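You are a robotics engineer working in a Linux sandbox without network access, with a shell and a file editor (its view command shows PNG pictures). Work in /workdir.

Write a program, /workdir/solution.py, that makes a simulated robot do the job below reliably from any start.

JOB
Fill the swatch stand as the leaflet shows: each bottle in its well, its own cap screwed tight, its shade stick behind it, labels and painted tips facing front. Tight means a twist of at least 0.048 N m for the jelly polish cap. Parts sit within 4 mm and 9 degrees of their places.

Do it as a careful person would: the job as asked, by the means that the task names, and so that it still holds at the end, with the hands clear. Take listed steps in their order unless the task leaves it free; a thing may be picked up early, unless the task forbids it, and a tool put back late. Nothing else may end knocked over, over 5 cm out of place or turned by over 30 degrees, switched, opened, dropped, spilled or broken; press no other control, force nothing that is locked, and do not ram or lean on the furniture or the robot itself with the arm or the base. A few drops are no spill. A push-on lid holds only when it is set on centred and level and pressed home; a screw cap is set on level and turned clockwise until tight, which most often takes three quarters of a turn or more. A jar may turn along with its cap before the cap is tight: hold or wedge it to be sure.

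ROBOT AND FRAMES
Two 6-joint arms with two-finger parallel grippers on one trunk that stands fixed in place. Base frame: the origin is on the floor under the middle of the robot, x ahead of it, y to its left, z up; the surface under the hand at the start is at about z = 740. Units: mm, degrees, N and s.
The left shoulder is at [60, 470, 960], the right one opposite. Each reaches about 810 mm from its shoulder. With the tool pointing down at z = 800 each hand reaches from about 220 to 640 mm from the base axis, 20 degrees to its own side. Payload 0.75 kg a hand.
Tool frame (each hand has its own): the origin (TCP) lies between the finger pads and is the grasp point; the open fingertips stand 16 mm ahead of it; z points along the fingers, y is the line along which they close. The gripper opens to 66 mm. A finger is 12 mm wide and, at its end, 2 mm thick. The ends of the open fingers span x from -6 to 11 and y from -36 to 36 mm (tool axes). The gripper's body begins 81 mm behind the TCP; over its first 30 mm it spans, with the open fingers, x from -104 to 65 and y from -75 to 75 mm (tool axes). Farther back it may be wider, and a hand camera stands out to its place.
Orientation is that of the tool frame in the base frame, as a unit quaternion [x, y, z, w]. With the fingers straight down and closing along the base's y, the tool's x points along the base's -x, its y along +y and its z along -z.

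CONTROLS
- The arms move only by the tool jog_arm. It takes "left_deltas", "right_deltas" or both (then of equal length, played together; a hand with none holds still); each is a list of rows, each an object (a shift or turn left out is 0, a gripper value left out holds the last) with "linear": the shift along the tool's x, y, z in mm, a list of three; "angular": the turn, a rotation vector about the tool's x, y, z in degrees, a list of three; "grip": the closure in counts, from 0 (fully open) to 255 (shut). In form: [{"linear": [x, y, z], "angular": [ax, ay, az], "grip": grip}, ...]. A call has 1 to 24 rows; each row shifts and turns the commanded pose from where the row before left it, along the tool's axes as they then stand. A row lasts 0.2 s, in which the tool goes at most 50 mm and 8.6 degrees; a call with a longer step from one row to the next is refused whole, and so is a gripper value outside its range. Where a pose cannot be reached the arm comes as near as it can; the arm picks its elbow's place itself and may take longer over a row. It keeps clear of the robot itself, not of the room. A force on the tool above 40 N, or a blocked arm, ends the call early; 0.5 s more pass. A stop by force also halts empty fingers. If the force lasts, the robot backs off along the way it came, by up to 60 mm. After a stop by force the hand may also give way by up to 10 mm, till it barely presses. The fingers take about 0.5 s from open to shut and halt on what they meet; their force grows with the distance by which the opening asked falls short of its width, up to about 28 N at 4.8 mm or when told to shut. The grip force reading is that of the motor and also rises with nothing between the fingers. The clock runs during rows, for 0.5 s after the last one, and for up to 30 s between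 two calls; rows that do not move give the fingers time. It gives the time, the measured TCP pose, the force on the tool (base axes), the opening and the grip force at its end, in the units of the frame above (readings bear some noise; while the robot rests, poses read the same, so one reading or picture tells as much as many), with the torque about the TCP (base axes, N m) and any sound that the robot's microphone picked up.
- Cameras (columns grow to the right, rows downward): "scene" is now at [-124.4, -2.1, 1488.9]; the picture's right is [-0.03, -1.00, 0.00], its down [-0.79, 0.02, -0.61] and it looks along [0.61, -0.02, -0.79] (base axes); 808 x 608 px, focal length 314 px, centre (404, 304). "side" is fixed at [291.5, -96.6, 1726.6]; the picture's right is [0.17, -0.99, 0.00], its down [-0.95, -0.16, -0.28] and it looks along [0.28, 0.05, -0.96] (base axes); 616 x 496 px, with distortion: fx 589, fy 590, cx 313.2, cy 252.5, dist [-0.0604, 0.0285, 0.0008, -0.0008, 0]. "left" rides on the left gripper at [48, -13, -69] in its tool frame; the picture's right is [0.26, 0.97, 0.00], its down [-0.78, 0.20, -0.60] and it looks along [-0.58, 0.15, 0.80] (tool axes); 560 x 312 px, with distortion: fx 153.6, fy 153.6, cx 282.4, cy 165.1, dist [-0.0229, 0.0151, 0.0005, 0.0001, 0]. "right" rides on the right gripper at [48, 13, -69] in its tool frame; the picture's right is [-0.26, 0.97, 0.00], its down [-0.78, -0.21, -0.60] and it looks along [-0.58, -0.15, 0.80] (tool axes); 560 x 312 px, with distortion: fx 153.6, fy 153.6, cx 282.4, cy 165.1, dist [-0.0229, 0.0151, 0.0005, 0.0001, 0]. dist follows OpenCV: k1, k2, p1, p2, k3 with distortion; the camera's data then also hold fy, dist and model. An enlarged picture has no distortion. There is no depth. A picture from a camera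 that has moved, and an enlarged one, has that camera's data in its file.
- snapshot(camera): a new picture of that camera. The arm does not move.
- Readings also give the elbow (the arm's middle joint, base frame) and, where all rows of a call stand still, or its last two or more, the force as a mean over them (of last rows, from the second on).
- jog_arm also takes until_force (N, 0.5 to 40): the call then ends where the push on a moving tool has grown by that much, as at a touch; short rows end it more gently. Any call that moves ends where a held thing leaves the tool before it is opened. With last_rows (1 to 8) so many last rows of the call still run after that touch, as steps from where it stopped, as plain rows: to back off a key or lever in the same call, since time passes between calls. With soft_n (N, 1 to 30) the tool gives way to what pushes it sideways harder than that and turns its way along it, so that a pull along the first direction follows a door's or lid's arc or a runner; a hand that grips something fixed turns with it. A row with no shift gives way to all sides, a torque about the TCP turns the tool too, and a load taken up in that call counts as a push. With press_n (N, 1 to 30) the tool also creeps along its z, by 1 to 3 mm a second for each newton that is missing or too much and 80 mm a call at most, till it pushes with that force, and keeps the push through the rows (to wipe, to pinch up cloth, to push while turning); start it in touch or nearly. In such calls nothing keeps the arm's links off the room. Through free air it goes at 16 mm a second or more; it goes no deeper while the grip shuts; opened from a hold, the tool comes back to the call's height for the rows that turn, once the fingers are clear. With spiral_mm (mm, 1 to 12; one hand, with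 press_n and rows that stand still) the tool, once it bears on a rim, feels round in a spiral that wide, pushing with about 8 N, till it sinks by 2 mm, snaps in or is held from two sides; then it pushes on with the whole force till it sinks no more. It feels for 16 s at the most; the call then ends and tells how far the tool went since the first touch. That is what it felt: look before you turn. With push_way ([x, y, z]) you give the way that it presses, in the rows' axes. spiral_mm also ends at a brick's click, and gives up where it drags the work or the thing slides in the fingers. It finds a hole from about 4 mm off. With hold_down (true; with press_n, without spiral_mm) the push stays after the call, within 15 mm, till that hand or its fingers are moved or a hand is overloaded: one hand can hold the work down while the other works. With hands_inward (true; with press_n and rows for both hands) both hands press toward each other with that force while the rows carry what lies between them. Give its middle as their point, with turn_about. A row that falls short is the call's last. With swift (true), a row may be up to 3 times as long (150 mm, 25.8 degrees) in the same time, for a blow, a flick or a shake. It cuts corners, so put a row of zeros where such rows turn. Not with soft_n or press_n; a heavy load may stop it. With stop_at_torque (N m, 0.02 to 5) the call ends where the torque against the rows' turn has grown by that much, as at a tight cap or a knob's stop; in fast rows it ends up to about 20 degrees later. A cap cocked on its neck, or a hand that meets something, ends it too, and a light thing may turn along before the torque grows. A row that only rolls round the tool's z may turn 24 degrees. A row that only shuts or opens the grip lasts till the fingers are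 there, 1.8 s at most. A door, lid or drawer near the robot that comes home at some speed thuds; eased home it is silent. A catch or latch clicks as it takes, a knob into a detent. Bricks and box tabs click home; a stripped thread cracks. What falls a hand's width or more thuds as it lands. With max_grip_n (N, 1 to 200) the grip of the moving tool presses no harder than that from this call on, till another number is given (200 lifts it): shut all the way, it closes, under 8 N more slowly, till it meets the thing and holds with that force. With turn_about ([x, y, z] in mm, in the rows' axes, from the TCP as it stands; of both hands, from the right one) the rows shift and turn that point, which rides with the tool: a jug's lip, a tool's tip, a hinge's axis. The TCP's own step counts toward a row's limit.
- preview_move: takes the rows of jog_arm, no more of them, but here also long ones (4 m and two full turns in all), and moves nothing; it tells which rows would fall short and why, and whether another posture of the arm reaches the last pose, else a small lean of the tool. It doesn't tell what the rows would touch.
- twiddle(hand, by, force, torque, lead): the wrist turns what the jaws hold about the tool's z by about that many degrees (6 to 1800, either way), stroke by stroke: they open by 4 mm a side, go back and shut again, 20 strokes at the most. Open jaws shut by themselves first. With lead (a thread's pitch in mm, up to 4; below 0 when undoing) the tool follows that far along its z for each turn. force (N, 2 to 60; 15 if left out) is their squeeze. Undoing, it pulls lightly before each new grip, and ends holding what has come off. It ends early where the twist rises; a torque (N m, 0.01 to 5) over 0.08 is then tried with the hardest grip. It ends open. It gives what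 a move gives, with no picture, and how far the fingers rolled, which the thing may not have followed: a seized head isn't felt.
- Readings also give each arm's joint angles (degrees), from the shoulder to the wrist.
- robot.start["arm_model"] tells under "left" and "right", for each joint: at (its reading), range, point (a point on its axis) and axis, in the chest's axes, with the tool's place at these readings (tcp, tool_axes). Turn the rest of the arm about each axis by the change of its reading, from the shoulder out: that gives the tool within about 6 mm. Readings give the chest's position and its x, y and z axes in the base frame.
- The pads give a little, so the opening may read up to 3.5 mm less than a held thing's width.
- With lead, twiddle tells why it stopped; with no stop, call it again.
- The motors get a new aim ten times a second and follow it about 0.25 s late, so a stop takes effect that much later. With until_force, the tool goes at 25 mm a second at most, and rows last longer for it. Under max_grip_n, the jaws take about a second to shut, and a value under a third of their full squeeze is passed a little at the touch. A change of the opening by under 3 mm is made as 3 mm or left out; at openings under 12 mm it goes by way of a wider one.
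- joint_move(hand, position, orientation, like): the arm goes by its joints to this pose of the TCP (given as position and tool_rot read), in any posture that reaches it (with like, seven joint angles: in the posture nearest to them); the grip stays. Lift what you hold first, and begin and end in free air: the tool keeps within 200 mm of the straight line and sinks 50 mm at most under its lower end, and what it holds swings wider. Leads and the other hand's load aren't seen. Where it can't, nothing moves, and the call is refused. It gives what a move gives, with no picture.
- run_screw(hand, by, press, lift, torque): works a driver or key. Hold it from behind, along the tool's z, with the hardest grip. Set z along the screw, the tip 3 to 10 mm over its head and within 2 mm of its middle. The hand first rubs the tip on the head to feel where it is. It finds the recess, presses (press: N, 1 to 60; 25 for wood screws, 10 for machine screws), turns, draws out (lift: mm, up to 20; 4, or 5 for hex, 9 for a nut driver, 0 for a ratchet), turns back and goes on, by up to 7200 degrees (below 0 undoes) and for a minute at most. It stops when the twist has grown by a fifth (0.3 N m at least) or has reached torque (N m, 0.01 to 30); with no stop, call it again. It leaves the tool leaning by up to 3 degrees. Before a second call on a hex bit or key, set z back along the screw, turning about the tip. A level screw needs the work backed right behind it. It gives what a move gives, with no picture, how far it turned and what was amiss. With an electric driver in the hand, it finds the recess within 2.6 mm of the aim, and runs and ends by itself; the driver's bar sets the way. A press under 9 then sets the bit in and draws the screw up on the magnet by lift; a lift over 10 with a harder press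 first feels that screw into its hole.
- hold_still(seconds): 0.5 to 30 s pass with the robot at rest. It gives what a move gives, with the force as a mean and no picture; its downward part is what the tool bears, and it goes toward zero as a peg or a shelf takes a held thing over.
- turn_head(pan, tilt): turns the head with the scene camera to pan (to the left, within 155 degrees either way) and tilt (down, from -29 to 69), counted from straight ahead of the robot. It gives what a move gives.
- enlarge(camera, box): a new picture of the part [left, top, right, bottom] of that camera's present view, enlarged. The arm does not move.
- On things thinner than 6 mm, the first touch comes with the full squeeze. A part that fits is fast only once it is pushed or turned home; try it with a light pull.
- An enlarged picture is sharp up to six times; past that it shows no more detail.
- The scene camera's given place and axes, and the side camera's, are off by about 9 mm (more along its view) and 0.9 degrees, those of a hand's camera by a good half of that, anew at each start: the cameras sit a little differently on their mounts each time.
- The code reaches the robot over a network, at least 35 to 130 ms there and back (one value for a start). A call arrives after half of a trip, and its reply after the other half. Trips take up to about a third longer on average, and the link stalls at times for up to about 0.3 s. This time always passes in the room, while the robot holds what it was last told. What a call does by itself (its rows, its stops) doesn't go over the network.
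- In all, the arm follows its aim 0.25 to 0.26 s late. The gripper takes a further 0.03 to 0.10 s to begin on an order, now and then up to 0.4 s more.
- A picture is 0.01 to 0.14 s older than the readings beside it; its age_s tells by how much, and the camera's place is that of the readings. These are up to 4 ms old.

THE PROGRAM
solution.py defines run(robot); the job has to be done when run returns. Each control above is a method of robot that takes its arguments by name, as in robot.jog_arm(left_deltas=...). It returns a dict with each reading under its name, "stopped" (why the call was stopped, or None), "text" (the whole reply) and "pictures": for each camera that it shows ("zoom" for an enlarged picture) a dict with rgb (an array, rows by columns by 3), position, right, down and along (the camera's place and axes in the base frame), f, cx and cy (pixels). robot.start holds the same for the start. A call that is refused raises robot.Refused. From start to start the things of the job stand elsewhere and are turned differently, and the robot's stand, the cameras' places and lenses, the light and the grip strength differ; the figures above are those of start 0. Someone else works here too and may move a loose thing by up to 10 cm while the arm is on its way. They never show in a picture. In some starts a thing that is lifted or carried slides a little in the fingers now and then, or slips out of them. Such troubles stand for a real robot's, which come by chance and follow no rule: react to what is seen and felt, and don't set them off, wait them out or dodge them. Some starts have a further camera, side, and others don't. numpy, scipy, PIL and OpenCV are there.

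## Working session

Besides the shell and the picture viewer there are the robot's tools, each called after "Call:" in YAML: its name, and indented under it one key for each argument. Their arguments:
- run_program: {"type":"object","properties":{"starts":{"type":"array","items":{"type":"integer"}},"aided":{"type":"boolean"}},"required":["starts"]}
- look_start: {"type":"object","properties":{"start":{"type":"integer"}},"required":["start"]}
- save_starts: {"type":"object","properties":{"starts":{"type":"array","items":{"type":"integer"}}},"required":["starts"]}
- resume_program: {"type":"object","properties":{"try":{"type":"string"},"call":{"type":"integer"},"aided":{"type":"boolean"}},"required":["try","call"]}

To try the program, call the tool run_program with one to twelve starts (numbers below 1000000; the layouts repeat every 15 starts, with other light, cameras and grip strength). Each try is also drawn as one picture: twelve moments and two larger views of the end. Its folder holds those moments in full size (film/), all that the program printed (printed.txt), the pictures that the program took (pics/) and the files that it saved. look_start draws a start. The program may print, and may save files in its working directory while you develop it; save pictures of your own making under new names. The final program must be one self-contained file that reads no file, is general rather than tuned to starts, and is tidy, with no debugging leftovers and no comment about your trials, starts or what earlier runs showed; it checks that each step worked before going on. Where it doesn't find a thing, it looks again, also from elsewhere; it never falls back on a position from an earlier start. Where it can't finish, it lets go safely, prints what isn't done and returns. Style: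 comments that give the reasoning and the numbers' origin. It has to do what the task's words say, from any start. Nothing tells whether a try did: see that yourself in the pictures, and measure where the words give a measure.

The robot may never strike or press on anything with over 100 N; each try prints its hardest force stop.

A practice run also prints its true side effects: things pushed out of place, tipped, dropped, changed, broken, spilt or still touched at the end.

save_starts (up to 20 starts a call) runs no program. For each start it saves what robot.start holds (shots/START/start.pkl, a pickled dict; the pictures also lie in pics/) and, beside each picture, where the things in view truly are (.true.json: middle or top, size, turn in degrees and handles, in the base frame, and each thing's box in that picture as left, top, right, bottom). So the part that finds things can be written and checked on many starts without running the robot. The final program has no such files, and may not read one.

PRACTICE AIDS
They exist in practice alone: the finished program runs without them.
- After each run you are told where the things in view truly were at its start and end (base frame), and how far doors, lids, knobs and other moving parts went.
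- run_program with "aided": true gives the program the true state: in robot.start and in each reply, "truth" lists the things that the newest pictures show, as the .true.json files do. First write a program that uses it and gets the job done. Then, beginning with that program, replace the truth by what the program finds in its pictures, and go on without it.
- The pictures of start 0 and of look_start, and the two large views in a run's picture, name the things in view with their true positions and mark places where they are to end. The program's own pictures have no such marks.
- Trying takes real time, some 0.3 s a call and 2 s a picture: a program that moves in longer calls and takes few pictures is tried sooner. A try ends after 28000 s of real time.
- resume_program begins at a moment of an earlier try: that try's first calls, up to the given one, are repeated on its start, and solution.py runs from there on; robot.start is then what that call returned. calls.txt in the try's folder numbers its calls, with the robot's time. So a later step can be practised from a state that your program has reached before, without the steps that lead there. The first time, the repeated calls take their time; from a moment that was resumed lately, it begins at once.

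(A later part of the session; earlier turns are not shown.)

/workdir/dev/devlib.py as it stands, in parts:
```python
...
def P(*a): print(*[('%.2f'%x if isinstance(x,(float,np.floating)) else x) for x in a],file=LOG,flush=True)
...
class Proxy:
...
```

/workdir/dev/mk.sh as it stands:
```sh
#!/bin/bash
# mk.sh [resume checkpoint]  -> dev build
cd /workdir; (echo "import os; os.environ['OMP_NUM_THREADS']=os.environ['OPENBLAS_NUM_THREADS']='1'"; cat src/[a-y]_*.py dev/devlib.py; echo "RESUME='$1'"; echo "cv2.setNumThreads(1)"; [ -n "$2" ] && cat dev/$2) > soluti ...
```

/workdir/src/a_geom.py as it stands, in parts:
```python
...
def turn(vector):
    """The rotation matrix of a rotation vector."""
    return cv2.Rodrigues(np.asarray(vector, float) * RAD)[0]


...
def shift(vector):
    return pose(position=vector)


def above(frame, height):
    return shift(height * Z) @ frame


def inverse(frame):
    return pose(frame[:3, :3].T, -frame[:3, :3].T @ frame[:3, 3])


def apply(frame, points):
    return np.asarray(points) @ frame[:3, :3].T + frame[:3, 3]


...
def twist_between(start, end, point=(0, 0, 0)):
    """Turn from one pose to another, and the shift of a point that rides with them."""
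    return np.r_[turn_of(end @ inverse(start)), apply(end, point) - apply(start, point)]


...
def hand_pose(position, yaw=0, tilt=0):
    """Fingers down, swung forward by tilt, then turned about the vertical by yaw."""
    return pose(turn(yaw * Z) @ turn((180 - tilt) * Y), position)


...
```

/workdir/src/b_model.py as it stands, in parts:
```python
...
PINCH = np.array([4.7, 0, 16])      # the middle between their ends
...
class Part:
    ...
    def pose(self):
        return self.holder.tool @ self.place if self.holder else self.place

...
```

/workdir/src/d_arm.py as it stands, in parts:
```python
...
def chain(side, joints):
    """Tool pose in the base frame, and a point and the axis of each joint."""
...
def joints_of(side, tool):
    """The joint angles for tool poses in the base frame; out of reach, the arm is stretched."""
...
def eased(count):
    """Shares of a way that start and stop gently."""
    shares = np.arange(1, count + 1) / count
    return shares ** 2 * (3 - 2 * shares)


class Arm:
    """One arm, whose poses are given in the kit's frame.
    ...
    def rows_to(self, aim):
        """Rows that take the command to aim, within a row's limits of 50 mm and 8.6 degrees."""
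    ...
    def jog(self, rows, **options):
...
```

```bash
cd /workdir; cat > dev/x2.py <<'E'


def run(robot):
    R[0]=Proxy(robot); rb=R[0]; D=[]; E=[]
    arms=[Arm(rb,'left'),Arm(rb,'right')]
    MID=np.array([0,.45,-.1,.15,.1,0]); H=np.array([.15,.9,.45,.25,.3,.3])
    def Q(a): return np.delete(a.reply[a.hand+'_joint angles'],2)
    def raw(a,path):
        rows=[]
        for c in path: rows+=a.rows_to(chain(a.side,c)[0])
        a.jog(rows+[{}])
    def go(a,c,n=None):
        s=joints_of(a.side,a.aim); n=n or 2+int(abs(c-s).max()/4); raw(a,[s+k*(c-s) for k in eased(n)])
    for a in arms: go(a,a.parked)
    for a in arms:
        S=a.side; F=np.array
        for pos,yaw,tilt in (((330,250*S,930),0,10),((473,280*S,880),0,30),((533,70*S,890),0,36),((578,70*S,895),0,56),((628,21*S,895),0,68),((533,-67*S,880),-48*S,58),((533,-21*S,880),-20*S,44)):
            T=hand_pose(pos,yaw,tilt)@shift(-PINCH); q=joints_of(S,T); P(a.hand,pos,yaw,tilt,q)
            up=joints_of(S,above(T,12))-q; sg=np.where(up<0,-1,1)
            go(a,q-MID+sg*5*F([.5,1,1,1,1,1]))
            for way in(-1,1,-1):
                go(a,q-MID+sg*(way+1)*2.5*F([.5,1,1,1,1,1]),5); D.append((a.hand,way*sg,joints_of(S,a.aim),Q(a),a.reading))
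            P('  lag dn',(D[-1][3]-D[-1][2]).round(2),'up',(D[-2][3]-D[-2][2]).round(2),'W',(sg*((D[-1][3]-D[-1][2])-(D[-2][3]-D[-2][2]))).round(2))
            up=sg*np.maximum(abs(up),[.25,.8,.8,.6,.6,.6]); pt=apply(inverse(T),F(pos)-(87 if tilt>50 else 40)*Z)
            true_aim=a.aim; out=[]; off=np.eye(4)
            for k in range(7):
                goal=T; q=joints_of(S,goal)
                before=a.aim; a.aim=chain(S,a.joints-MID-sg*H)[0]; off=off@inverse(a.aim)@a.aim; true_aim=before
                believed=a.aim; s=a.joints
                raw(a,[s+e*(q+up-s)-MID+sg*H for e in eased(3)]+[q+up-e*up-MID-sg*H for e in eased(4)])
                m=twist_between(goal,a.reading,pt); line='%.1f,%.1f,%.1f'%tuple(m[3:])
                if k in(2,4,6):
                    for _ in range(2):
                        r0=a.reading; a.jog(a.rows_to(above(a.aim,-2))+a.rows_to(above(a.aim,-2))+[{}]); line+=' >%.1f,%.1f,%.1f'%tuple(twist_between(r0,a.reading,pt)[3:])
                a.aim=true_aim@inverse(believed)@a.aim
                out.append(line)
            P('  ',' | '.join(out))
        go(a,joints_of(S,hand_pose((400,S*150,950)))); go(a,a.parked)
    pickle.dump(D,open('D.pkl','wb'))
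E
dev/mk.sh "" x2.py
```

```text
(no output)
```

Call:
run_program:
  starts: [120,131]
  aided: true

```text
start 120: the program ran to its end; ended at 448 s after 246 calls; force stops 0; side effects: none; picture: runs/018_start120/film.png
truly, at the start (base frame, mm): jelly polish bottle middle [523.0, 187.0, 768.0], turned -90.0 degrees; shade stick middle [616.0, -243.0, 800.0], turned -90.0 degrees; jelly polish bottle middle [473.0, 142.0, 768.0], turned -90.0 degrees; shade stick middle [616.0, 190.0, 800.0], turned -90.0 degrees; jelly polish bottle middle [523.0, 232.0, 768.0], turned -90.0 degrees; shade stick middle [616.0, -329.0, 800.0], turned -90.0 degrees; jelly polish bottle middle [487.0, 225.0, 768.0], turned -157.0 degrees; shade stick middle [616.0, 233.0, 800.0], turned -90.0 degrees; jelly polish bottle middle [523.0, 142.0, 768.0], turned -90.0 degrees; shade stick middle [616.0, 147.0, 800.0], turned -90.0 degrees; jelly polish bottle middle [473.0, 187.0, 768.0], turned -90.0 degrees; shade stick middle [616.0, -286.0, 800.0], turned -90.0 degrees; jelly polish cap middle [473.0, -328.0, 782.0], turned -90.0 degrees; jelly polish cap middle [523.0, -283.0, 782.0], turned -90.0 degrees; jelly polish cap middle [473.0, -238.0, 782.0], turned -90.0 degrees; jelly polish cap middle [523.0, -328.0, 782.0], turned -90.0 degrees
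truly, at the end (base frame, mm): jelly polish bottle middle [523.0, 187.0, 768.0], turned -90.0 degrees; shade stick middle [616.0, -243.0, 800.0], turned -90.0 degrees; jelly polish bottle middle [473.0, 142.0, 768.0], turned -90.0 degrees; shade stick middle [616.0, 190.0, 800.0], turned -90.0 degrees; jelly polish bottle middle [523.0, 232.0, 768.0], turned -90.0 degrees; shade stick middle [616.0, -329.0, 800.0], turned -90.0 degrees; jelly polish bottle middle [487.0, 225.0, 768.0], turned -157.0 degrees; shade stick middle [616.0, 233.0, 800.0], turned -90.0 degrees; jelly polish bottle middle [523.0, 142.0, 768.0], turned -90.0 degrees; shade stick middle [616.0, 147.0, 800.0], turned -90.0 degrees; jelly polish bottle middle [473.0, 187.0, 768.0], turned -90.0 degrees; shade stick middle [616.0, -286.0, 800.0], turned -90.0 degrees; jelly polish cap middle [473.0, -328.0, 782.0], turned -90.0 degrees; jelly polish cap middle [523.0, -283.0, 782.0], turned -90.0 degrees; jelly polish cap middle [473.0, -238.0, 782.0], turned -90.0 degrees; jelly polish cap middle [523.0, -328.0, 782.0], turned -90.0 degrees

start 131: the program ran to its end; ended at 457 s after 246 calls; force stops 0; side effects: none; picture: runs/018_start131/film.png
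truly, at the start (base frame, mm): jelly polish bottle middle [523.0, 137.0, 768.0], turned -90.0 degrees; shade stick middle [616.0, -293.0, 800.0], turned -90.0 degrees; jelly polish bottle middle [473.0, 92.0, 768.0], turned -90.0 degrees; shade stick middle [616.0, 140.0, 800.0], turned -90.0 degrees; jelly polish bottle middle [541.0, 198.0, 768.0], turned 12.0 degrees; shade stick middle [616.0, -379.0, 800.0], turned -90.0 degrees; jelly polish bottle middle [473.0, 182.0, 768.0], turned -90.0 degrees; shade stick middle [616.0, 183.0, 800.0], turned -90.0 degrees; jelly polish bottle middle [523.0, 92.0, 768.0], turned -90.0 degrees; shade stick middle [616.0, 97.0, 800.0], turned -90.0 degrees; jelly polish bottle middle [473.0, 137.0, 768.0], turned -90.0 degrees; shade stick middle [616.0, -336.0, 800.0], turned -90.0 degrees; jelly polish cap middle [473.0, -378.0, 782.0], turned -90.0 degrees; jelly polish cap middle [523.0, -333.0, 782.0], turned -90.0 degrees; jelly polish cap middle [473.0, -288.0, 782.0], turned -90.0 degrees; jelly polish cap middle [523.0, -378.0, 782.0], turned -90.0 degrees
truly, at the end (base frame, mm): jelly polish bottle middle [523.0, 137.0, 768.0], turned -90.0 degrees; shade stick middle [616.0, -293.0, 800.0], turned -90.0 degrees; jelly polish bottle middle [473.0, 92.0, 768.0], turned -90.0 degrees; shade stick middle [616.0, 140.0, 800.0], turned -90.0 degrees; jelly polish bottle middle [541.0, 198.0, 768.0], turned 12.0 degrees; shade stick middle [616.0, -379.0, 800.0], turned -90.0 degrees; jelly polish bottle middle [473.0, 182.0, 768.0], turned -90.0 degrees; shade stick middle [616.0, 183.0, 800.0], turned -90.0 degrees; jelly polish bottle middle [523.0, 92.0, 768.0], turned -90.0 degrees; shade stick middle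 [616.0, 97.0, 800.0], turned -90.0 degrees; jelly polish bottle middle [473.0, 137.0, 768.0], turned -90.0 degrees; shade stick middle [616.0, -336.0, 800.0], turned -90.0 degrees; jelly polish cap middle [473.0, -378.0, 782.0], turned -90.0 degrees; jelly polish cap middle [523.0, -333.0, 782.0], turned -90.0 degrees; jelly polish cap middle [473.0, -288.0, 782.0], turned -90.0 degrees; jelly polish cap middle [523.0, -378.0, 782.0], turned -90.0 degrees
```

```bash
cd /workdir; cat runs/018_start120/out.txt runs/018_start131/out.txt | cut -c1-260
```

```text
left (330, 250, 930) 0 10 [ 42.9  -2.3 115.6  -7.9  59.5  46.4]
  lag dn [ 0.1 -0.8 -0.6  0.2  0.5 -0.3] up [-0.1  0.7  0.5 -0.3 -0.3  0.2] W [0.3 1.5 1.1 0.5 0.8 0.5]
   -0.3,0.4,0.1 | -0.2,-0.4,-0.7 | 0.6,-0.2,0.0 >0.3,0.7,-4.2 >-0.7,0.6,-3.6 | 0.8,-1.4,0.0 | 0.0,0.1,-0.8 >0.1,0.3,-4.0 >0.1,0.4,-4.0 | -0.4,0.1,0.0 | 0.0,-0.5,-0.5 >0.5,0.5,-3.6 >0.2,-0.1,-4.3
left (473, 280, 880) 0 30 [ 31.6  11.3 113.9 -29.6  32.   53.7]
  lag dn [ 0.  -0.4 -0.8  1.   0.2 -0.9] up [-0.5  1.2  0.3  0.3 -0.3 -0.4] W [0.5 1.6 1.1 0.7 0.6 0.5]
   -0.1,1.0,-1.0 | -0.7,0.2,0.6 | 0.6,0.2,-0.9 >0.3,0.1,-2.8 >0.3,0.5,-3.9 | -0.5,-0.8,-1.0 | -0.1,0.9,0.3 >0.2,-0.2,-3.4 >-0.2,-0.1,-3.7 | -1.0,0.3,-0.9 | 1.7,0.1,-0.6 >0.2,0.2,-3.4 >-0.6,0.2,-3.9
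left (533, 70, 890) 0 36 [ 48.8  41.   64.3 -33.1  54.   63.8]
  lag dn [ 0.1 -0.5 -0.3  0.1 -0.1 -0.3] up [-0.2  2.1  0.2 -0.1  0.3 -0.1] W [ 0.3  2.6  0.5  0.2 -0.4  0.2]
   -0.1,0.3,0.7 | -1.5,1.0,-2.4 | 0.3,-0.8,2.3 >-0.0,0.0,-5.3 >0.1,0.1,-3.8 | -0.2,-0.8,0.4 | -0.4,0.1,-0.3 >0.4,0.3,-3.2 >0.0,0.2,-4.3 | 0.6,-0.2,0.1 | -0.3,0.3,-0.3 >0.4,-0.4,-3.4 >0.1,0.0,-3.9
left (578, 70, 895) 0 56 [ 49.5  43.4  69.5 -64.2  44.4  89.1]
  lag dn [ 0.1 -0.5 -0.1  0.  -0.2  0.1] up [-0.3  1.9  0.7 -0.1 -0.4  0. ] W [ 0.4  2.4  0.8  0.1  0.2 -0.1]
   -0.3,0.8,0.3 | 0.5,0.3,0.2 | -0.4,-0.2,-0.1 >0.0,0.2,-3.5 >0.1,0.3,-3.7 | -1.0,0.1,-0.9 | 0.2,-0.6,-0.7 >-0.1,1.0,-4.1 >0.5,-0.2,-3.0 | -0.5,-0.8,-2.9 | -0.5,0.2,1.9 >-0.2,0.8,-4.0 >0.1,0.4,-5.0
left (628, 21, 895) 0 68 [ 50.5  60.7  43.7 -73.1  48.4  89.9]
  lag dn [ 0.2 -0.7  0.5 -0.3  0.1  0.7] up [-0.2  1.4  1.9 -0.2 -0.7  0.5] W [ 0.4  2.1  1.4 -0.1  0.8 -0.2]
   -0.4,-0.0,0.4 | -0.6,0.9,-3.5 | -0.7,-0.8,0.5 >-0.4,0.8,-5.3 >0.7,0.2,-2.5 | 2.0,-1.8,2.2 | -1.1,1.0,-1.4 >-0.9,1.2,-7.7 >0.6,-0.2,-1.3 | -0.4,-1.3,-2.3 | 0.3,-0.0,0.4 >0.8,0.3,-1.4 >0.6,-0.2,-2.9
left (533, -67, 880) -48 58 [48.8 47.2 66.7 -5.   8.1  5.4]
  lag dn [ 0.2 -0.6  0.3  0.3  0.1 -0.6] up [-0.2  1.7  1.3  0.8 -0.  -0.8] W [ 0.4  2.3  1.  -0.5  0.1 -0.2]
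   1.6,-0.3,0.2 | -0.5,0.4,-0.5 | -0.5,-0.1,1.0 >-0.3,0.8,-6.8 >0.5,-0.5,-2.4 | 0.2,-0.7,0.6 | -0.3,0.6,-2.0 >0.6,-0.2,-2.6 >-0.3,0.6,-4.9 | 0.4,-1.0,1.1 | -0.2,-0.1,0.0 >0.0,0.2,-5.1 >0.0,-0.1,-4.2
left (533, -21, 880) -20 44 [ 52.7  48.3  56.5 -34.5  41.6  52. ]
  lag dn [-0.1 -0.6  0.3  0.5 -0.4 -0.4] up [-0.1  1.8  1.  -0.1 -0.6  0.1] W [0.1 2.4 0.7 0.5 0.2 0.5]
   -1.3,-0.4,-0.9 | 0.0,0.4,-2.8 | 0.5,-0.4,2.8 >0.4,0.1,-3.2 >-0.4,0.7,-5.0 | 0.1,-0.6,-2.1 | -1.1,0.5,1.0 >0.6,-0.6,-2.6 >0.4,-0.3,-3.8 | -0.5,0.3,-2.9 | 0.1,0.3,1.7 >0.1,0.5,-4.4 >0.3,-0.2,-2.7
right (330, -250, 930) 0 10 [ 42.9  -2.3 115.6  -7.9  59.5  46.4]
  lag dn [ 0.1 -0.9 -0.4  0.2  0.3 -0.2] up [ 0.1  0.8  0.6 -0.4 -0.2  0.2] W [0.  1.7 1.  0.6 0.5 0.4]
   0.3,0.2,0.5 | 0.8,1.1,-0.2 | -0.7,-0.7,-0.2 >0.1,-0.5,-3.9 >-0.0,0.0,-4.0 | 0.2,0.4,-0.6 | -0.3,0.4,0.5 >0.2,-0.4,-4.0 >-0.2,0.0,-4.6 | 0.3,0.2,0.5 | -0.5,0.3,-0.9 >0.8,-0.2,-4.0 >0.3,-0.2,-3.8
right (473, -280, 880) 0 30 [ 31.6  11.3 113.9 -29.6  32.   53.7]
  lag dn [ 0.1 -0.6 -0.5  0.5 -0.1 -0.4] up [-0.1  1.7  0.2  0.2  0.1  0.1] W [ 0.2  2.3  0.7  0.3 -0.2  0.5]
   0.0,-0.8,0.6 | -0.7,-0.4,-0.1 | 0.0,-0.6,-0.9 >0.2,-0.1,-3.2 >-0.3,-0.4,-4.5 | 0.4,0.8,0.4 | -0.1,-0.2,-0.4 >0.5,-0.0,-4.3 >-1.1,0.5,-3.3 | 0.4,-0.4,-1.6 | 0.3,0.0,1.0 >0.2,-0.3,-3.4 >0.0,-0.4,-5.0
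right (533, -70, 890) 0 36 [ 48.8  41.   64.3 -33.1  54.   63.8]
  lag dn [ 0.1 -0.4 -0.4  0.2  0.4 -0.2] up [-0.1  2.   0.7 -0.  -0.3  0. ] W [0.2 2.4 1.1 0.2 0.7 0.2]
   0.1,0.5,1.7 | 0.2,0.2,-0.8 | -0.2,-0.3,-0.7 >0.3,0.4,-3.0 >0.4,0.2,-3.9 | -1.4,-1.5,-5.2 | 0.1,1.1,1.7 >0.1,0.0,-1.9 >0.6,0.0,-2.8 | -0.5,-1.0,-4.1 | -0.7,-0.2,1.0 >1.1,0.2,-2.0 >0.5,0.5,-3.1
right (578, -70, 895) 0 56 [ 49.5  43.4  69.5 -64.2  44.4  89.1]
  lag dn [ 0.1 -0.6 -0.1  0.1 -0.   0. ] up [-0.1  2.1  0.8 -0.2 -0.1  0.1] W [0.2 2.7 0.9 0.3 0.1 0.1]
   -0.0,-0.8,0.2 | -0.3,0.2,-0.9 | -0.5,0.4,-1.2 >0.1,-0.8,-2.7 >0.3,-0.3,-4.5 | -0.5,-0.1,-1.3 | -0.5,-0.3,-2.3 >0.3,0.2,-1.1 >0.5,0.2,-3.1 | 0.0,-0.5,-1.2 | -0.3,-0.5,-0.3 >0.3,0.2,-2.4 >-0.1,-0.5,-5.2
right (628, -21, 895) 0 68 [ 50.5  60.7  43.7 -73.1  48.4  89.9]
  lag dn [ 0.2 -0.3  0.2 -0.2  0.1  0.4] up [-0.1  1.9  1.7 -0.3 -0.5  0.5] W [0.3 2.2 1.5 0.1 0.6 0.1]
   0.8,0.5,3.0 | -0.3,-0.5,-0.2 | -0.4,-0.6,-0.6 >-0.9,-1.3,-7.4 >0.4,0.2,-2.4 | 0.0,1.2,-2.1 | -0.8,-0.6,-1.7 >1.2,0.3,0.7 >-0.5,-0.6,-6.5 | -0.2,-0.1,-4.3 | 0.0,1.2,2.2 >0.7,0.3,0.0 >0.4,-0.1,-1.8
right (533, 67, 880) 48 58 [48.8 47.2 66.7 -5.   8.1  5.4]
  lag dn [ 0.1 -0.6  0.1  0.9  0.2 -1. ] up [-0.1  1.9  1.3  0.6 -0.3 -0.8] W [0.2 2.5 1.2 0.3 0.5 0.2]
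   -0.2,-0.1,-1.2 | 1.1,-0.6,-0.2 | -1.5,0.9,-0.8 >0.2,0.5,-2.7 >0.3,0.2,-3.3 | 0.4,-1.5,-1.5 | -0.5,1.0,-0.6 >-0.8,-0.8,-3.2 >0.5,0.1,-3.9 | 0.9,0.3,-0.6 | -1.2,-1.2,-1.7 >0.2,-0.6,-3.2 >0.3,0.2,-3.1
right (533, 21, 880) 20 44 [ 52.7  48.3  56.5 -34.5  41.6  52. ]
  lag dn [ 0.1 -0.7  0.6 -0.3 -0.4  0.4] up [-0.1  2.1  1.1 -0.2 -0.3  0.2] W [ 0.2  2.8  0.5 -0.1 -0.1 -0.2]
   0.1,-0.2,-0.4 | -1.4,-0.9,-5.2 | 0.9,0.7,3.0 >0.6,-0.2,-2.1 >0.3,0.3,-3.3 | -1.3,-0.5,-4.9 | 1.0,-0.1,0.7 >-0.1,-0.2,-1.4 >0.4,0.0,-3.5 | -0.7,0.1,-3.6 | -0.3,-0.5,-1.7 >0.5,0.6,0.1 >0.5,0.6,-2.1
left (330, 250, 930) 0 10 [ 42.9  -2.3 115.6  -7.9  59.5  46.4]
  lag dn [ 0.1 -1.1 -0.3  0.3  0.5 -0.5] up [-0.1  0.9  0.6 -0.3 -0.2  0.3] W [0.2 2.  0.9 0.6 0.7 0.8]
   1.5,-0.8,-0.7 | -0.2,1.5,0.1 | -0.2,-1.8,-0.4 >0.5,-0.1,-3.7 >-0.1,0.5,-4.2 | 0.9,0.1,-0.1 | 0.6,-0.1,-0.8 >-0.9,0.3,-4.0 >-0.0,0.0,-3.9 | -1.3,-1.2,0.4 | 0.7,0.7,-0.2 >0.6,-0.4,-4.1 >-0.6,0.4,-4.0
left (473, 280, 880) 0 30 [ 31.6  11.3 113.9 -29.6  32.   53.7]
  lag dn [ 0.  -0.5 -0.6  0.8  0.1 -0.6] up [-0.3  1.7  0.1  0.2 -0.1 -0.5] W [0.3 2.2 0.7 0.6 0.2 0.1]
   0.5,0.4,-0.1 | 0.4,-0.4,1.2 | -0.5,1.2,-1.3 >0.2,-0.4,-2.7 >-0.3,0.0,-4.4 | -0.4,-1.3,-0.0 | 1.1,0.7,0.4 >-1.6,0.3,-4.6 >0.5,0.7,-4.2 | -0.4,-0.7,0.3 | 1.1,1.7,0.5 >0.4,-0.1,-4.7 >-0.4,1.5,-4.2
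left (533, 70, 890) 0 36 [ 48.8  41.   64.3 -33.1  54.   63.8]
  lag dn [ 0.1 -0.8 -0.1  0.7  0.2 -0.5] up [-0.3  1.6  1.5 -0.  -0.7 -0.1] W [0.4 2.4 1.6 0.7 0.9 0.4]
   2.7,0.5,-1.2 | -1.2,-0.4,-3.1 | -0.5,-1.2,2.6 >-0.2,1.2,-3.0 >0.1,0.4,-3.8 | -0.4,1.0,-3.6 | -0.3,-0.5,-1.1 >1.0,-0.5,-0.4 >0.2,0.5,-2.1 | -0.1,0.4,-2.9 | 0.4,-1.4,1.8 >0.9,-0.3,-3.3 >-0.1,0.6,-3.6
left (578, 70, 895) 0 56 [ 49.5  43.4  69.5 -64.2  44.4  89.1]
  lag dn [ 0.1 -0.7  0.2 -0.2 -0.2  0.2] up [ 0.   2.2  0.3 -0.1 -0.  -0.1] W [ 0.1  2.9  0.1 -0.1 -0.2 -0.3]
   -0.9,2.4,-1.4 | 0.5,-2.0,1.9 | 0.2,1.2,1.1 >0.0,-0.5,-4.0 >-0.1,-0.1,-4.6 | -1.3,0.4,-4.5 | 1.2,-0.1,0.6 >0.2,0.3,-1.4 >-0.0,-0.0,-4.0 | -1.4,-0.6,-1.5 | 0.1,-0.2,-1.4 >0.7,-0.4,0.0 >-0.3,1.2,-6.5
left (628, 21, 895) 0 68 [ 50.5  60.7  43.7 -73.1  48.4  89.9]
  lag dn [ 0.2 -0.6  0.1  0.4  0.1  0.1] up [-0.1  1.9  0.8 -0.  -0.5  0.1] W [0.3 2.5 0.7 0.4 0.6 0. ]
   1.0,1.3,-0.7 | -1.9,0.7,-4.1 | 0.3,-1.7,4.0 >0.6,1.0,-5.3 >1.0,0.5,-3.5 | -1.8,0.3,-8.7 | 0.4,-1.5,9.0 >1.0,-0.6,-1.9 >-0.6,1.5,-8.3 | 0.7,1.3,-1.2 | 0.7,-0.5,4.6 >-1.0,0.8,-9.3 >0.9,-0.3,-0.5
left (533, -67, 880) -48 58 [48.8 47.2 66.7 -5.   8.1  5.4]
  lag dn [-0.  -0.7  0.2  2.4  0.2 -2.7] up [-0.1  1.9  1.2  0.3 -0.1 -0.1] W [0.1 2.6 1.  2.1 0.3 2.6]
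   -0.5,-1.1,-0.6 | -1.3,1.3,-3.9 | 1.3,-0.9,3.7 >-0.3,1.2,-4.2 >0.2,-0.5,-3.7 | 0.1,0.3,-1.0 | -0.6,-0.9,-0.3 >-0.2,0.2,-0.9 >0.1,0.4,-6.7 | -0.7,-0.8,-4.3 | 1.5,0.7,4.1 >-0.1,0.5,-4.9 >0.7,0.4,-2.1
left (533, -21, 880) -20 44 [ 52.7  48.3  56.5 -34.5  41.6  52. ]
  lag dn [ 0.1 -1.3  1.2  0.2 -0.2 -0.2] up [-0.2  2.   0.8  0.2  0.  -0.4] W [ 0.3  3.3 -0.4  0.  -0.2 -0.2]
   0.8,-1.8,-1.3 | -0.6,0.9,-6.7 | 0.5,0.7,-2.9 >0.7,0.2,-0.6 >0.6,0.3,-0.1 | -0.3,-1.2,-2.4 | 0.2,-1.5,4.3 >-0.1,0.7,-3.8 >0.1,0.2,-5.1 | -0.4,0.1,-3.1 | -0.6,0.3,-2.0 >0.4,-0.8,-0.8 >-0.1,0.6,-2.2
right (330, -250, 930) 0 10 [ 42.9  -2.3 115.6  -7.9  59.5  46.4]
  lag dn [ 0.5 -0.7 -0.1  0.2 -0.3  0.3] up [-0.2  0.7  1.1  0.  -0.7 -0. ] W [ 0.7  1.4  1.2  0.2  0.4 -0.3]
   0.8,-0.5,0.4 | 1.1,-1.0,1.2 | -0.8,0.6,0.4 >0.3,-0.1,-5.3 >0.2,-0.1,-2.7 | -1.1,-0.7,-0.6 | 0.5,-0.4,-0.8 >0.6,-0.2,-4.4 >0.5,0.2,-3.2 | 0.7,1.2,-0.7 | -2.0,0.6,0.6 >0.3,-0.8,-4.1 >1.1,0.6,-3.8
right (473, -280, 880) 0 30 [ 31.6  11.3 113.9 -29.6  32.   53.7]
  lag dn [ 0.  -0.2 -1.1  1.4  0.3 -1.2] up [-0.4  1.7  0.2  0.6 -0.3 -0.5] W [0.4 1.9 1.3 0.8 0.7 0.7]
   -0.2,-0.8,0.2 | -1.5,0.1,-0.8 | 1.1,-0.1,0.7 >-1.0,-1.0,-4.1 >0.7,0.5,-4.2 | 0.3,-0.6,-0.4 | -0.0,-0.2,1.1 >0.4,-0.0,-4.9 >-0.5,-0.1,-4.6 | -0.3,0.3,-0.1 | -1.3,-0.2,0.6 >0.7,-0.4,-4.1 >0.3,0.4,-3.5
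right (533, -70, 890) 0 36 [ 48.8  41.   64.3 -33.1  54.   63.8]
  lag dn [ 0.1 -0.4 -0.5  0.5  0.4 -0.6] up [-0.3  1.6  1.4 -0.  -0.8  0.2] W [0.4 2.  1.9 0.5 1.2 0.8]
   0.8,-0.3,-1.4 | -2.1,0.4,-1.7 | 0.3,-0.2,0.7 >0.7,-0.1,-2.3 >0.0,-0.2,-4.2 | -0.5,0.9,0.3 | -0.4,-0.8,-4.0 >0.2,-0.5,-1.7 >1.2,1.2,-1.7 | -0.9,-2.0,-4.0 | -1.0,0.7,2.5 >0.8,0.3,-3.3 >0.5,0.2,-3.5
right (578, -70, 895) 0 56 [ 49.5  43.4  69.5 -64.2  44.4  89.1]
  lag dn [ 0.1 -0.6  0.2 -0.1 -0.   0.6] up [-0.2  1.5  1.6 -0.4 -0.7  0.3] W [ 0.3  2.1  1.4  0.3  0.7 -0.3]
   1.0,2.0,0.2 | -1.7,-1.0,-1.2 | 0.4,-0.4,1.8 >0.0,-0.7,-4.6 >0.0,0.2,-3.8 | 0.2,0.4,-0.6 | -0.4,0.2,-0.4 >0.3,-0.5,-4.3 >-0.5,-0.1,-2.7 | -0.1,-1.2,-0.6 | 0.8,0.8,0.7 >0.1,-0.8,-4.0 >0.2,-0.6,-3.6
right (628, -21, 895) 0 68 [ 50.5  60.7  43.7 -73.1  48.4  89.9]
  lag dn [ 0.2 -0.6  0.2  0.3 -0.  -0. ] up [-0.3  1.3  2.3 -0.7 -1.   1.1] W [0.5 1.9 2.1 1.  1.  1.1]
   -0.8,-1.6,-2.4 | 1.1,-0.2,2.3 | -1.5,0.3,-2.4 >-0.2,-1.0,-7.0 >1.0,0.6,-1.3 | -1.4,0.7,-1.0 | 1.4,1.1,3.3 >-0.1,-0.7,-3.6 >-0.8,-0.8,-7.6 | -0.4,1.0,0.1 | 2.6,-0.5,3.4 >-0.2,-1.3,-5.5 >-0.7,-0.6,-7.3
right (533, 67, 880) 48 58 [48.8 47.2 66.7 -5.   8.1  5.4]
  lag dn [-0.1 -0.2 -0.4  4.2  0.3 -4.2] up [-0.1  2.   0.9  0.1 -0.  -0.1] W [0.  2.2 1.3 4.1 0.3 4.1]
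   -2.4,-1.4,-0.2 | -1.3,1.2,-0.0 | 0.8,1.4,0.3 >-0.2,-0.7,-3.8 >-0.1,-0.6,-5.4 | 1.6,0.0,-0.3 | 0.1,-0.6,-1.1 >-0.7,0.7,-2.7 >-0.6,-1.2,-4.7 | -0.6,1.6,2.2 | 0.6,-0.8,1.0 >0.1,-0.3,-5.0 >-0.3,-1.3,-6.2
right (533, 21, 880) 20 44 [ 52.7  48.3  56.5 -34.5  41.6  52. ]
  lag dn [ 0.1 -0.3 -0.3  0.1  0.1 -0.1] up [-0.1  1.7  1.8 -0.5 -0.8  0.7] W [0.3 2.  2.1 0.5 0.9 0.8]
   -0.7,-0.6,-0.5 | -1.8,-1.8,-3.0 | 2.8,-0.0,0.9 >0.5,0.1,-2.1 >-0.3,-0.7,-2.7 | -0.8,2.3,-0.7 | -1.0,-1.2,-1.9 >0.7,-0.5,-1.9 >0.4,0.4,-2.9 | -0.5,0.9,-3.8 | -1.3,0.4,-1.2 >0.6,-0.1,-1.8 >0.2,0.0,-2.7
```

```bash
cd /workdir; cat > dev/x3.py <<'E'


def run(robot):
    R[0]=Proxy(robot); rb=R[0]; D=[]; E=[]
    arms=[Arm(rb,'left'),Arm(rb,'right')]
    MID=np.array([0,.6,.3,0,0,0]); H=np.array([.12,1.15,.5,.1,.15,.08])
    def Q(a): return np.delete(a.reply[a.hand+'_joint angles'],2)
    def raw(a,path):
        rows=[]
        for c in path: rows+=a.rows_to(chain(a.side,c)[0])
        a.jog(rows+[{}])
    def go(a,c,n=None):
        s=joints_of(a.side,a.aim); n=n or 2+int(abs(c-s).max()/4); raw(a,[s+k*(c-s) for k in eased(n)])
    lin=lambda n:np.arange(1,n+1)/n
    for a in arms: go(a,a.parked)
    for a in arms:
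        S=a.side; F=np.array
        for pos,yaw,tilt in (((473,280*S,880),0,30),((578,70*S,895),0,56),((628,21*S,895),0,68),((533,-21*S,880),-20*S,44)):
            T=hand_pose(pos,yaw,tilt)@shift(-PINCH); q=joints_of(S,T); P(a.hand,pos,yaw,tilt,q)
            up=joints_of(S,above(T,12))-q; sg=np.where(up<0,-1,1)
            go(a,q-MID+sg*5*F([.5,1,1,1,1,1]))
            for way in(-1,1,-1):
                s=joints_of(S,a.aim); c=q-MID+sg*(way+1)*2.5*F([.5,1,1,1,1,1]); raw(a,[s+e*(c-s) for e in lin(4)]); D.append((a.hand,way*sg,joints_of(S,a.aim),Q(a),a.reading))
            P('  lag dn',(D[-1][3]-D[-1][2]).round(2),'up',(D[-2][3]-D[-2][2]).round(2),'W',(sg*((D[-1][3]-D[-1][2])-(D[-2][3]-D[-2][2]))).round(2))
            up=sg*np.maximum(abs(up),[.25,.8,.8,.6,.6,.6]); pt=apply(inverse(T),F(pos)-(87 if tilt>50 else 40)*Z)
            for mode in(0,1):
              out=[]
              for k in range(7):
                goal=T; q=joints_of(S,goal)
                true_aim=a.aim; a.aim=chain(S,a.joints-MID-sg*H)[0]
                believed=a.aim; s=a.joints
                path=[s+e*(q+up-s)-MID+sg*H for e in lin(2)]+[q+up-e*up-MID-sg*H for e in lin(3)]
                if mode: path+=[path[-1]+F([0,0,0,0,0,1.5]),path[-1]]
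                raw(a,path)
                m=twist_between(goal,a.reading,pt); line='%.1f,%.1f,%.1f'%tuple(m[3:]); E.append((a.hand,pos,mode,k,m,Q(a)))
                if k in(2,4,6):
                    for _ in range(2):
                        r0=a.reading; a.jog(a.rows_to(above(a.aim,-4))+(a.rows_to(a.aim@pose(turn(1.5*Z)))+a.rows_to(a.aim@pose(turn(-1.5*Z))) if mode else [])+[{}]); line+=' >%.1f,%.1f,%.1f'%tuple(twist_between(r0,a.reading,pt)[3:])
                a.aim=true_aim@inverse(believed)@a.aim
                out.append(line)
              P('  ',mode,' | '.join(out))
        go(a,joints_of(S,hand_pose((400,S*150,950)))); go(a,a.parked)
    pickle.dump((D,E),open('D.pkl','wb'))
E
dev/mk.sh "" x3.py
```

```text
(no output)
```

Call:
run_program:
  starts: [131]
  aided: true

```text
start 131: the program ran to its end; ended at 424 s after 246 calls; force stops 0; side effects: none; picture: runs/019_start131/film.png
truly, at the start (base frame, mm): jelly polish bottle middle [523.0, 137.0, 768.0], turned -90.0 degrees; shade stick middle [616.0, -293.0, 800.0], turned -90.0 degrees; jelly polish bottle middle [473.0, 92.0, 768.0], turned -90.0 degrees; shade stick middle [616.0, 140.0, 800.0], turned -90.0 degrees; jelly polish bottle middle [541.0, 198.0, 768.0], turned 12.0 degrees; shade stick middle [616.0, -379.0, 800.0], turned -90.0 degrees; jelly polish bottle middle [473.0, 182.0, 768.0], turned -90.0 degrees; shade stick middle [616.0, 183.0, 800.0], turned -90.0 degrees; jelly polish bottle middle [523.0, 92.0, 768.0], turned -90.0 degrees; shade stick middle [616.0, 97.0, 800.0], turned -90.0 degrees; jelly polish bottle middle [473.0, 137.0, 768.0], turned -90.0 degrees; shade stick middle [616.0, -336.0, 800.0], turned -90.0 degrees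; jelly polish cap middle [473.0, -378.0, 782.0], turned -90.0 degrees; jelly polish cap middle [523.0, -333.0, 782.0], turned -90.0 degrees; jelly polish cap middle [473.0, -288.0, 782.0], turned -90.0 degrees; jelly polish cap middle [523.0, -378.0, 782.0], turned -90.0 degrees
truly, at the end (base frame, mm): jelly polish bottle middle [523.0, 137.0, 768.0], turned -90.0 degrees; shade stick middle [616.0, -293.0, 800.0], turned -90.0 degrees; jelly polish bottle middle [473.0, 92.0, 768.0], turned -90.0 degrees; shade stick middle [616.0, 140.0, 800.0], turned -90.0 degrees; jelly polish bottle middle [541.0, 198.0, 768.0], turned 12.0 degrees; shade stick middle [616.0, -379.0, 800.0], turned -90.0 degrees; jelly polish bottle middle [473.0, 182.0, 768.0], turned -90.0 degrees; shade stick middle [616.0, 183.0, 800.0], turned -90.0 degrees; jelly polish bottle middle [523.0, 92.0, 768.0], turned -90.0 degrees; shade stick middle [616.0, 97.0, 800.0], turned -90.0 degrees; jelly polish bottle middle [473.0, 137.0, 768.0], turned -90.0 degrees; shade stick middle [616.0, -336.0, 800.0], turned -90.0 degrees; jelly polish cap middle [473.0, -378.0, 782.0], turned -90.0 degrees; jelly polish cap middle [523.0, -333.0, 782.0], turned -90.0 degrees; jelly polish cap middle [473.0, -288.0, 782.0], turned -90.0 degrees; jelly polish cap middle [523.0, -378.0, 782.0], turned -90.0 degrees
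```

```bash
cd /workdir; cat runs/019_start131/out.txt | cut -c1-260
```

```text
left (473, 280, 880) 0 30 [ 31.6  11.3 113.9 -29.6  32.   53.7]
  lag dn [ 0.2 -1.1 -0.3  0.9  0.5 -0.8] up [-0.4  1.1  0.7  0.7 -0.3 -0.4] W [0.6 2.3 1.  0.2 0.8 0.4]
   0 1.7,-0.0,-1.7 | -0.6,0.5,0.7 | 1.1,-0.5,-1.1 >-0.2,0.5,-3.5 >0.3,0.4,-4.5 | -1.0,0.2,0.8 | 0.1,-0.2,-0.0 >0.1,-0.2,-3.8 >-0.7,0.5,-4.6 | -0.4,-0.5,-1.2 | 1.9,1.1,0.5 >0.3,-0.6,-3.8 >-0.3,0.9,-4.2
   1 -2.1,-0.0,-2.4 | 2.4,-1.0,2.3 | 0.2,2.2,-0.4 >0.1,-0.5,-2.8 >-1.4,0.0,-7.3 | 0.7,-2.6,1.9 | -1.1,1.3,-0.5 >-0.6,-0.2,-4.0 >1.6,-0.2,-2.6 | -0.4,0.2,0.2 | 0.3,-1.4,-0.4 >-0.2,1.2,-4.5 >-0.5,-0.0,-4.7
left (578, 70, 895) 0 56 [ 49.5  43.4  69.5 -64.2  44.4  89.1]
  lag dn [ 0.2 -0.5 -0.3  0.2  0.5 -0.2] up [-0.3  1.8  1.1 -0.  -0.6  0.1] W [0.5 2.3 1.4 0.2 1.1 0.3]
   0 1.1,-1.1,1.5 | 1.1,-1.7,-1.3 | -1.0,4.7,-5.2 >0.2,-0.4,-0.9 >0.4,-0.7,-3.1 | 0.1,-2.3,1.1 | -2.5,1.0,-2.9 >0.6,-0.6,-2.6 >0.6,0.2,-4.7 | 0.5,1.4,-2.5 | -0.8,-2.0,4.8 >0.5,0.7,-3.9 >0.1,0.7,-3.5
   1 -0.1,1.5,-2.9 | 1.4,-2.0,2.0 | -0.4,-0.1,-2.2 >0.1,1.6,-2.9 >0.0,-0.1,-2.5 | -0.3,-0.0,-2.3 | 0.1,0.7,-0.4 >-0.5,0.8,-1.9 >-0.3,0.4,-5.2 | -0.5,-1.1,-1.1 | 1.1,0.2,2.3 >0.1,0.6,-3.6 >1.0,-0.8,-3.9
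left (628, 21, 895) 0 68 [ 50.5  60.7  43.7 -73.1  48.4  89.9]
  lag dn [ 0.1 -0.7  0.   0.5  0.3 -0.2] up [-0.2  2.2  0.4  0.1 -0.  -0.2] W [0.3 2.9 0.4 0.3 0.3 0. ]
   0 0.4,0.7,-1.4 | -1.3,-1.0,-2.1 | 1.1,0.8,-0.3 >-0.3,0.5,-5.0 >1.2,-0.2,-0.9 | -0.6,-2.3,1.1 | 0.3,2.0,-1.0 >-0.4,0.6,-7.0 >-0.0,-0.1,-3.0 | -0.2,-0.3,3.6 | 0.5,0.0,0.0 >0.0,1.3,-6.8 >-0.5,0.5,-7.1
   1 -0.7,-2.1,3.1 | 0.7,0.5,-1.5 | -1.0,0.8,0.4 >1.4,0.9,-4.2 >-0.6,-0.1,-2.6 | 0.4,0.4,-0.7 | 0.8,-3.4,0.8 >-0.9,2.2,-5.3 >-0.6,0.4,-5.5 | -0.3,-1.1,2.1 | -0.4,-0.3,-1.4 >0.6,2.4,-3.7 >-0.8,-0.3,-2.7
left (533, -21, 880) -20 44 [ 52.7  48.3  56.5 -34.5  41.6  52. ]
  lag dn [ 0.1 -0.8 -0.1  0.3  0.5 -0.3] up [-0.1  1.5  1.4 -0.2 -0.3  0.4] W [0.3 2.3 1.5 0.5 0.8 0.7]
   0 -1.2,1.9,-1.6 | 0.8,0.5,-4.1 | 0.6,-2.4,3.7 >-0.1,0.4,-3.1 >0.3,-0.0,-4.5 | -0.4,-0.6,-2.4 | 1.4,1.1,1.2 >0.0,0.2,-3.1 >0.6,0.5,-4.3 | -2.4,-0.1,-2.3 | 1.6,1.8,2.7 >-0.5,0.5,-3.8 >-0.2,0.4,-5.6
   1 -1.0,-1.3,-2.9 | 0.1,0.5,1.7 | 1.2,-1.1,2.0 >0.1,0.1,-6.0 >-0.1,1.2,-5.5 | -0.8,-1.5,-3.1 | -0.4,0.5,3.8 >0.5,-0.0,-4.1 >0.5,0.9,-4.9 | 0.1,-0.6,0.4 | -0.0,0.0,0.1 >0.7,-0.4,-2.1 >-0.4,0.5,-4.9
right (473, -280, 880) 0 30 [ 31.6  11.3 113.9 -29.6  32.   53.7]
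  lag dn [ 0.4 -0.2 -0.4  0.4  0.1  0.3] up [-0.3  1.4  0.6  0.4 -0.3 -0.1] W [ 0.7  1.7  1.  -0.   0.4 -0.4]
   0 1.9,-1.0,2.1 | 1.4,-1.4,-0.4 | -0.7,0.0,1.4 >-0.0,-0.5,-4.5 >-0.4,-0.1,-3.7 | -0.3,0.4,0.5 | -1.3,-0.7,-1.4 >-0.1,-0.4,-4.9 >0.5,0.4,-4.3 | 1.4,1.3,-0.4 | 0.3,0.3,1.8 >-0.0,-0.8,-4.2 >0.3,0.1,-3.2
   1 -1.1,0.0,0.4 | 0.5,-0.7,-0.8 | -0.3,1.2,-1.8 >-0.1,-0.8,-4.3 >-0.5,-0.1,-3.5 | 0.4,0.8,-0.3 | 0.7,-1.0,0.5 >-0.1,-0.6,-3.5 >0.3,-0.1,-4.1 | 0.4,0.9,0.5 | -0.5,0.9,0.5 >0.0,-0.9,-5.2 >0.2,-0.7,-4.4
right (578, -70, 895) 0 56 [ 49.5  43.4  69.5 -64.2  44.4  89.1]
  lag dn [ 0.1 -0.6 -0.   0.2 -0.1 -0.1] up [-0.4  2.4  0.1  0.4 -0.2 -0.6] W [ 0.5  3.   0.1 -0.2  0.1 -0.5]
   0 1.1,0.9,-0.7 | 1.6,-0.1,-0.9 | -0.9,-0.5,1.5 >0.4,0.0,-4.2 >0.2,0.2,-4.4 | -1.5,-0.1,1.0 | 0.6,-0.3,0.3 >-0.1,-0.8,-5.1 >0.1,0.4,-3.9 | -0.7,1.2,0.8 | 0.6,-0.5,-2.8 >0.6,0.6,-2.1 >-0.5,-0.6,-5.4
   1 0.2,-0.9,1.3 | -1.7,-0.2,-1.2 | 1.5,-0.6,0.6 >-0.1,-0.9,-5.8 >0.6,0.9,-2.8 | -0.3,1.7,1.2 | -1.1,-2.0,-2.0 >0.7,0.6,-2.1 >0.2,-0.3,-5.4 | 0.2,1.5,1.1 | -0.2,0.0,-0.6 >-0.1,-1.2,-4.3 >-1.5,-0.8,-6.0
right (628, -21, 895) 0 68 [ 50.5  60.7  43.7 -73.1  48.4  89.9]
  lag dn [ 0.2 -0.9  0.4 -0.1  0.2  0.5] up [-0.   3.1 -1.   0.5  0.3 -0.9] W [ 0.2  4.  -1.4 -0.6 -0.1 -1.4]
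   0 2.4,-0.4,-1.5 | -0.1,1.1,-0.5 | 0.2,0.1,1.4 >0.1,-0.1,-4.7 >0.2,-0.0,-3.7 | -1.5,-1.7,-4.8 | -0.4,0.7,1.7 >-0.1,-0.6,-4.2 >-0.3,-0.8,-4.9 | -0.2,0.5,2.2 | -0.3,-0.8,-1.5 >0.0,-0.1,-4.5 >-0.1,-0.7,-6.0
   1 -1.1,3.3,0.4 | 1.1,0.3,2.2 | -0.1,-1.0,-2.6 >1.2,0.6,-2.6 >-1.0,-1.1,-5.4 | 0.1,0.0,2.4 | -2.1,0.9,0.0 >0.6,-1.3,-6.5 >1.0,0.0,-4.9 | -1.4,-0.6,1.3 | 1.0,2.3,2.9 >0.2,-0.5,-5.4 >1.4,-0.2,-2.6
right (533, 21, 880) 20 44 [ 52.7  48.3  56.5 -34.5  41.6  52. ]
  lag dn [ 0.2 -0.7  0.6 -0.5 -0.4  0.7] up [-0.2  1.8  1.5 -0.4 -0.8  0.4] W [ 0.5  2.5  0.9 -0.1  0.4 -0.3]
   0 1.0,0.2,2.0 | 0.5,-1.4,-4.0 | 0.4,0.9,2.5 >-0.3,-0.7,-4.8 >0.4,0.2,-1.9 | -1.3,-0.1,0.3 | 0.1,1.1,-0.1 >-0.1,-1.2,-4.6 >-0.3,-0.6,-5.6 | -0.5,1.5,2.4 | 0.9,-0.3,-3.6 >-0.1,-0.6,-2.6 >0.7,0.3,-2.8
   1 -0.6,-0.5,-2.2 | -0.9,-1.0,-0.4 | 1.6,-2.2,-3.2 >0.1,0.7,-1.7 >0.4,1.4,-2.7 | -1.7,-0.3,-2.9 | 0.8,1.0,3.3 >0.1,0.3,-3.3 >-0.4,-0.2,-5.5 | 1.0,0.3,0.1 | -1.1,-0.5,-1.4 >-0.2,-1.0,-4.1 >0.9,0.5,-2.2
```

```bash
cd /workdir; cat > dev/x4.py <<'E'


def run(robot):
    R[0]=Proxy(robot); rb=R[0]; np.set_printoptions(precision=2)
    arms=[Arm(rb,'left'),Arm(rb,'right')]
    def Q(a): return np.delete(a.reply[a.hand+'_joint angles'],2)
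    def raw(a,Ts):
        a.jog([r for T in Ts for r in a.rows_to(T)]+[{}])
    def go(a,c,n=None):
        s=joints_of(a.side,a.aim); n=n or 2+int(abs(c-s).max()/4); raw(a,[chain(a.side,s+k*(c-s))[0] for k in eased(n)])
    for a in arms: go(a,a.parked)
    a=arms[0]
    T=hand_pose((578,70,915),0,56)@shift(-PINCH); go(a,joints_of(1,above(T,30)))
    def rec(tag): P(tag,Q(a)-joints_of(1,a.aim),twist_between(a.aim,a.reading)[[3,4,5,0,1,2]].round(1))
    for k in range(6):
        raw(a,[above(T,h) for h in(20,40,30,20,10,0)]); rec('same')
    for k in range(10):
        raw(a,[shift((.25*k,0,h))@T for h in(20,40,30,20,10,0)]); rec('shift')
    raw(a,[above(T,h) for h in(20,40,30,20)])
    for k in range(20):
        raw(a,[above(T,19-k)]); rec('down')
    for k in range(16):
        raw(a,[shift((-.5*k,0,0))@T]); rec('back')
    P(a.reply['text'])
E
dev/mk.sh "" x4.py
```

```text
(no output)
```

Call:
run_program:
  starts: [131]
  aided: true

```text
start 131: the program ran to its end; ended at 81 s after 56 calls; force stops 0; side effects: none; picture: runs/020_start131/film.png
truly, at the start (base frame, mm): jelly polish bottle middle [523.0, 137.0, 768.0], turned -90.0 degrees; shade stick middle [616.0, -293.0, 800.0], turned -90.0 degrees; jelly polish bottle middle [473.0, 92.0, 768.0], turned -90.0 degrees; shade stick middle [616.0, 140.0, 800.0], turned -90.0 degrees; jelly polish bottle middle [541.0, 198.0, 768.0], turned 12.0 degrees; shade stick middle [616.0, -379.0, 800.0], turned -90.0 degrees; jelly polish bottle middle [473.0, 182.0, 768.0], turned -90.0 degrees; shade stick middle [616.0, 183.0, 800.0], turned -90.0 degrees; jelly polish bottle middle [523.0, 92.0, 768.0], turned -90.0 degrees; shade stick middle [616.0, 97.0, 800.0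], turned -90.0 degrees; jelly polish bottle middle [473.0, 137.0, 768.0], turned -90.0 degrees; shade stick middle [616.0, -336.0, 800.0], turned -90.0 degrees; jelly polish cap middle [473.0, -378.0, 782.0], turned -90.0 degrees; jelly polish cap middle [523.0, -333.0, 782.0], turned -90.0 degrees; jelly polish cap middle [473.0, -288.0, 782.0], turned -90.0 degrees; jelly polish cap middle [523.0, -378.0, 782.0], turned -90.0 degrees
truly, at the end (base frame, mm): jelly polish bottle middle [523.0, 137.0, 768.0], turned -90.0 degrees; shade stick middle [616.0, -293.0, 800.0], turned -90.0 degrees; jelly polish bottle middle [473.0, 92.0, 768.0], turned -90.0 degrees; shade stick middle [616.0, 140.0, 800.0], turned -90.0 degrees; jelly polish bottle middle [541.0, 198.0, 768.0], turned 12.0 degrees; shade stick middle [616.0, -379.0, 800.0], turned -90.0 degrees; jelly polish bottle middle [473.0, 182.0, 768.0], turned -90.0 degrees; shade stick middle [616.0, 183.0, 800.0], turned -90.0 degrees; jelly polish bottle middle [523.0, 92.0, 768.0], turned -90.0 degrees; shade stick middle [616.0, 97.0, 800.0], turned -90.0 degrees; jelly polish bottle middle [473.0, 137.0, 768.0], turned -90.0 degrees; shade stick middle [616.0, -336.0, 800.0], turned -90.0 degrees; jelly polish cap middle [473.0, -378.0, 782.0], turned -90.0 degrees; jelly polish cap middle [523.0, -333.0, 782.0], turned -90.0 degrees; jelly polish cap middle [473.0, -288.0, 782.0], turned -90.0 degrees; jelly polish cap middle [523.0, -378.0, 782.0], turned -90.0 degrees
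```

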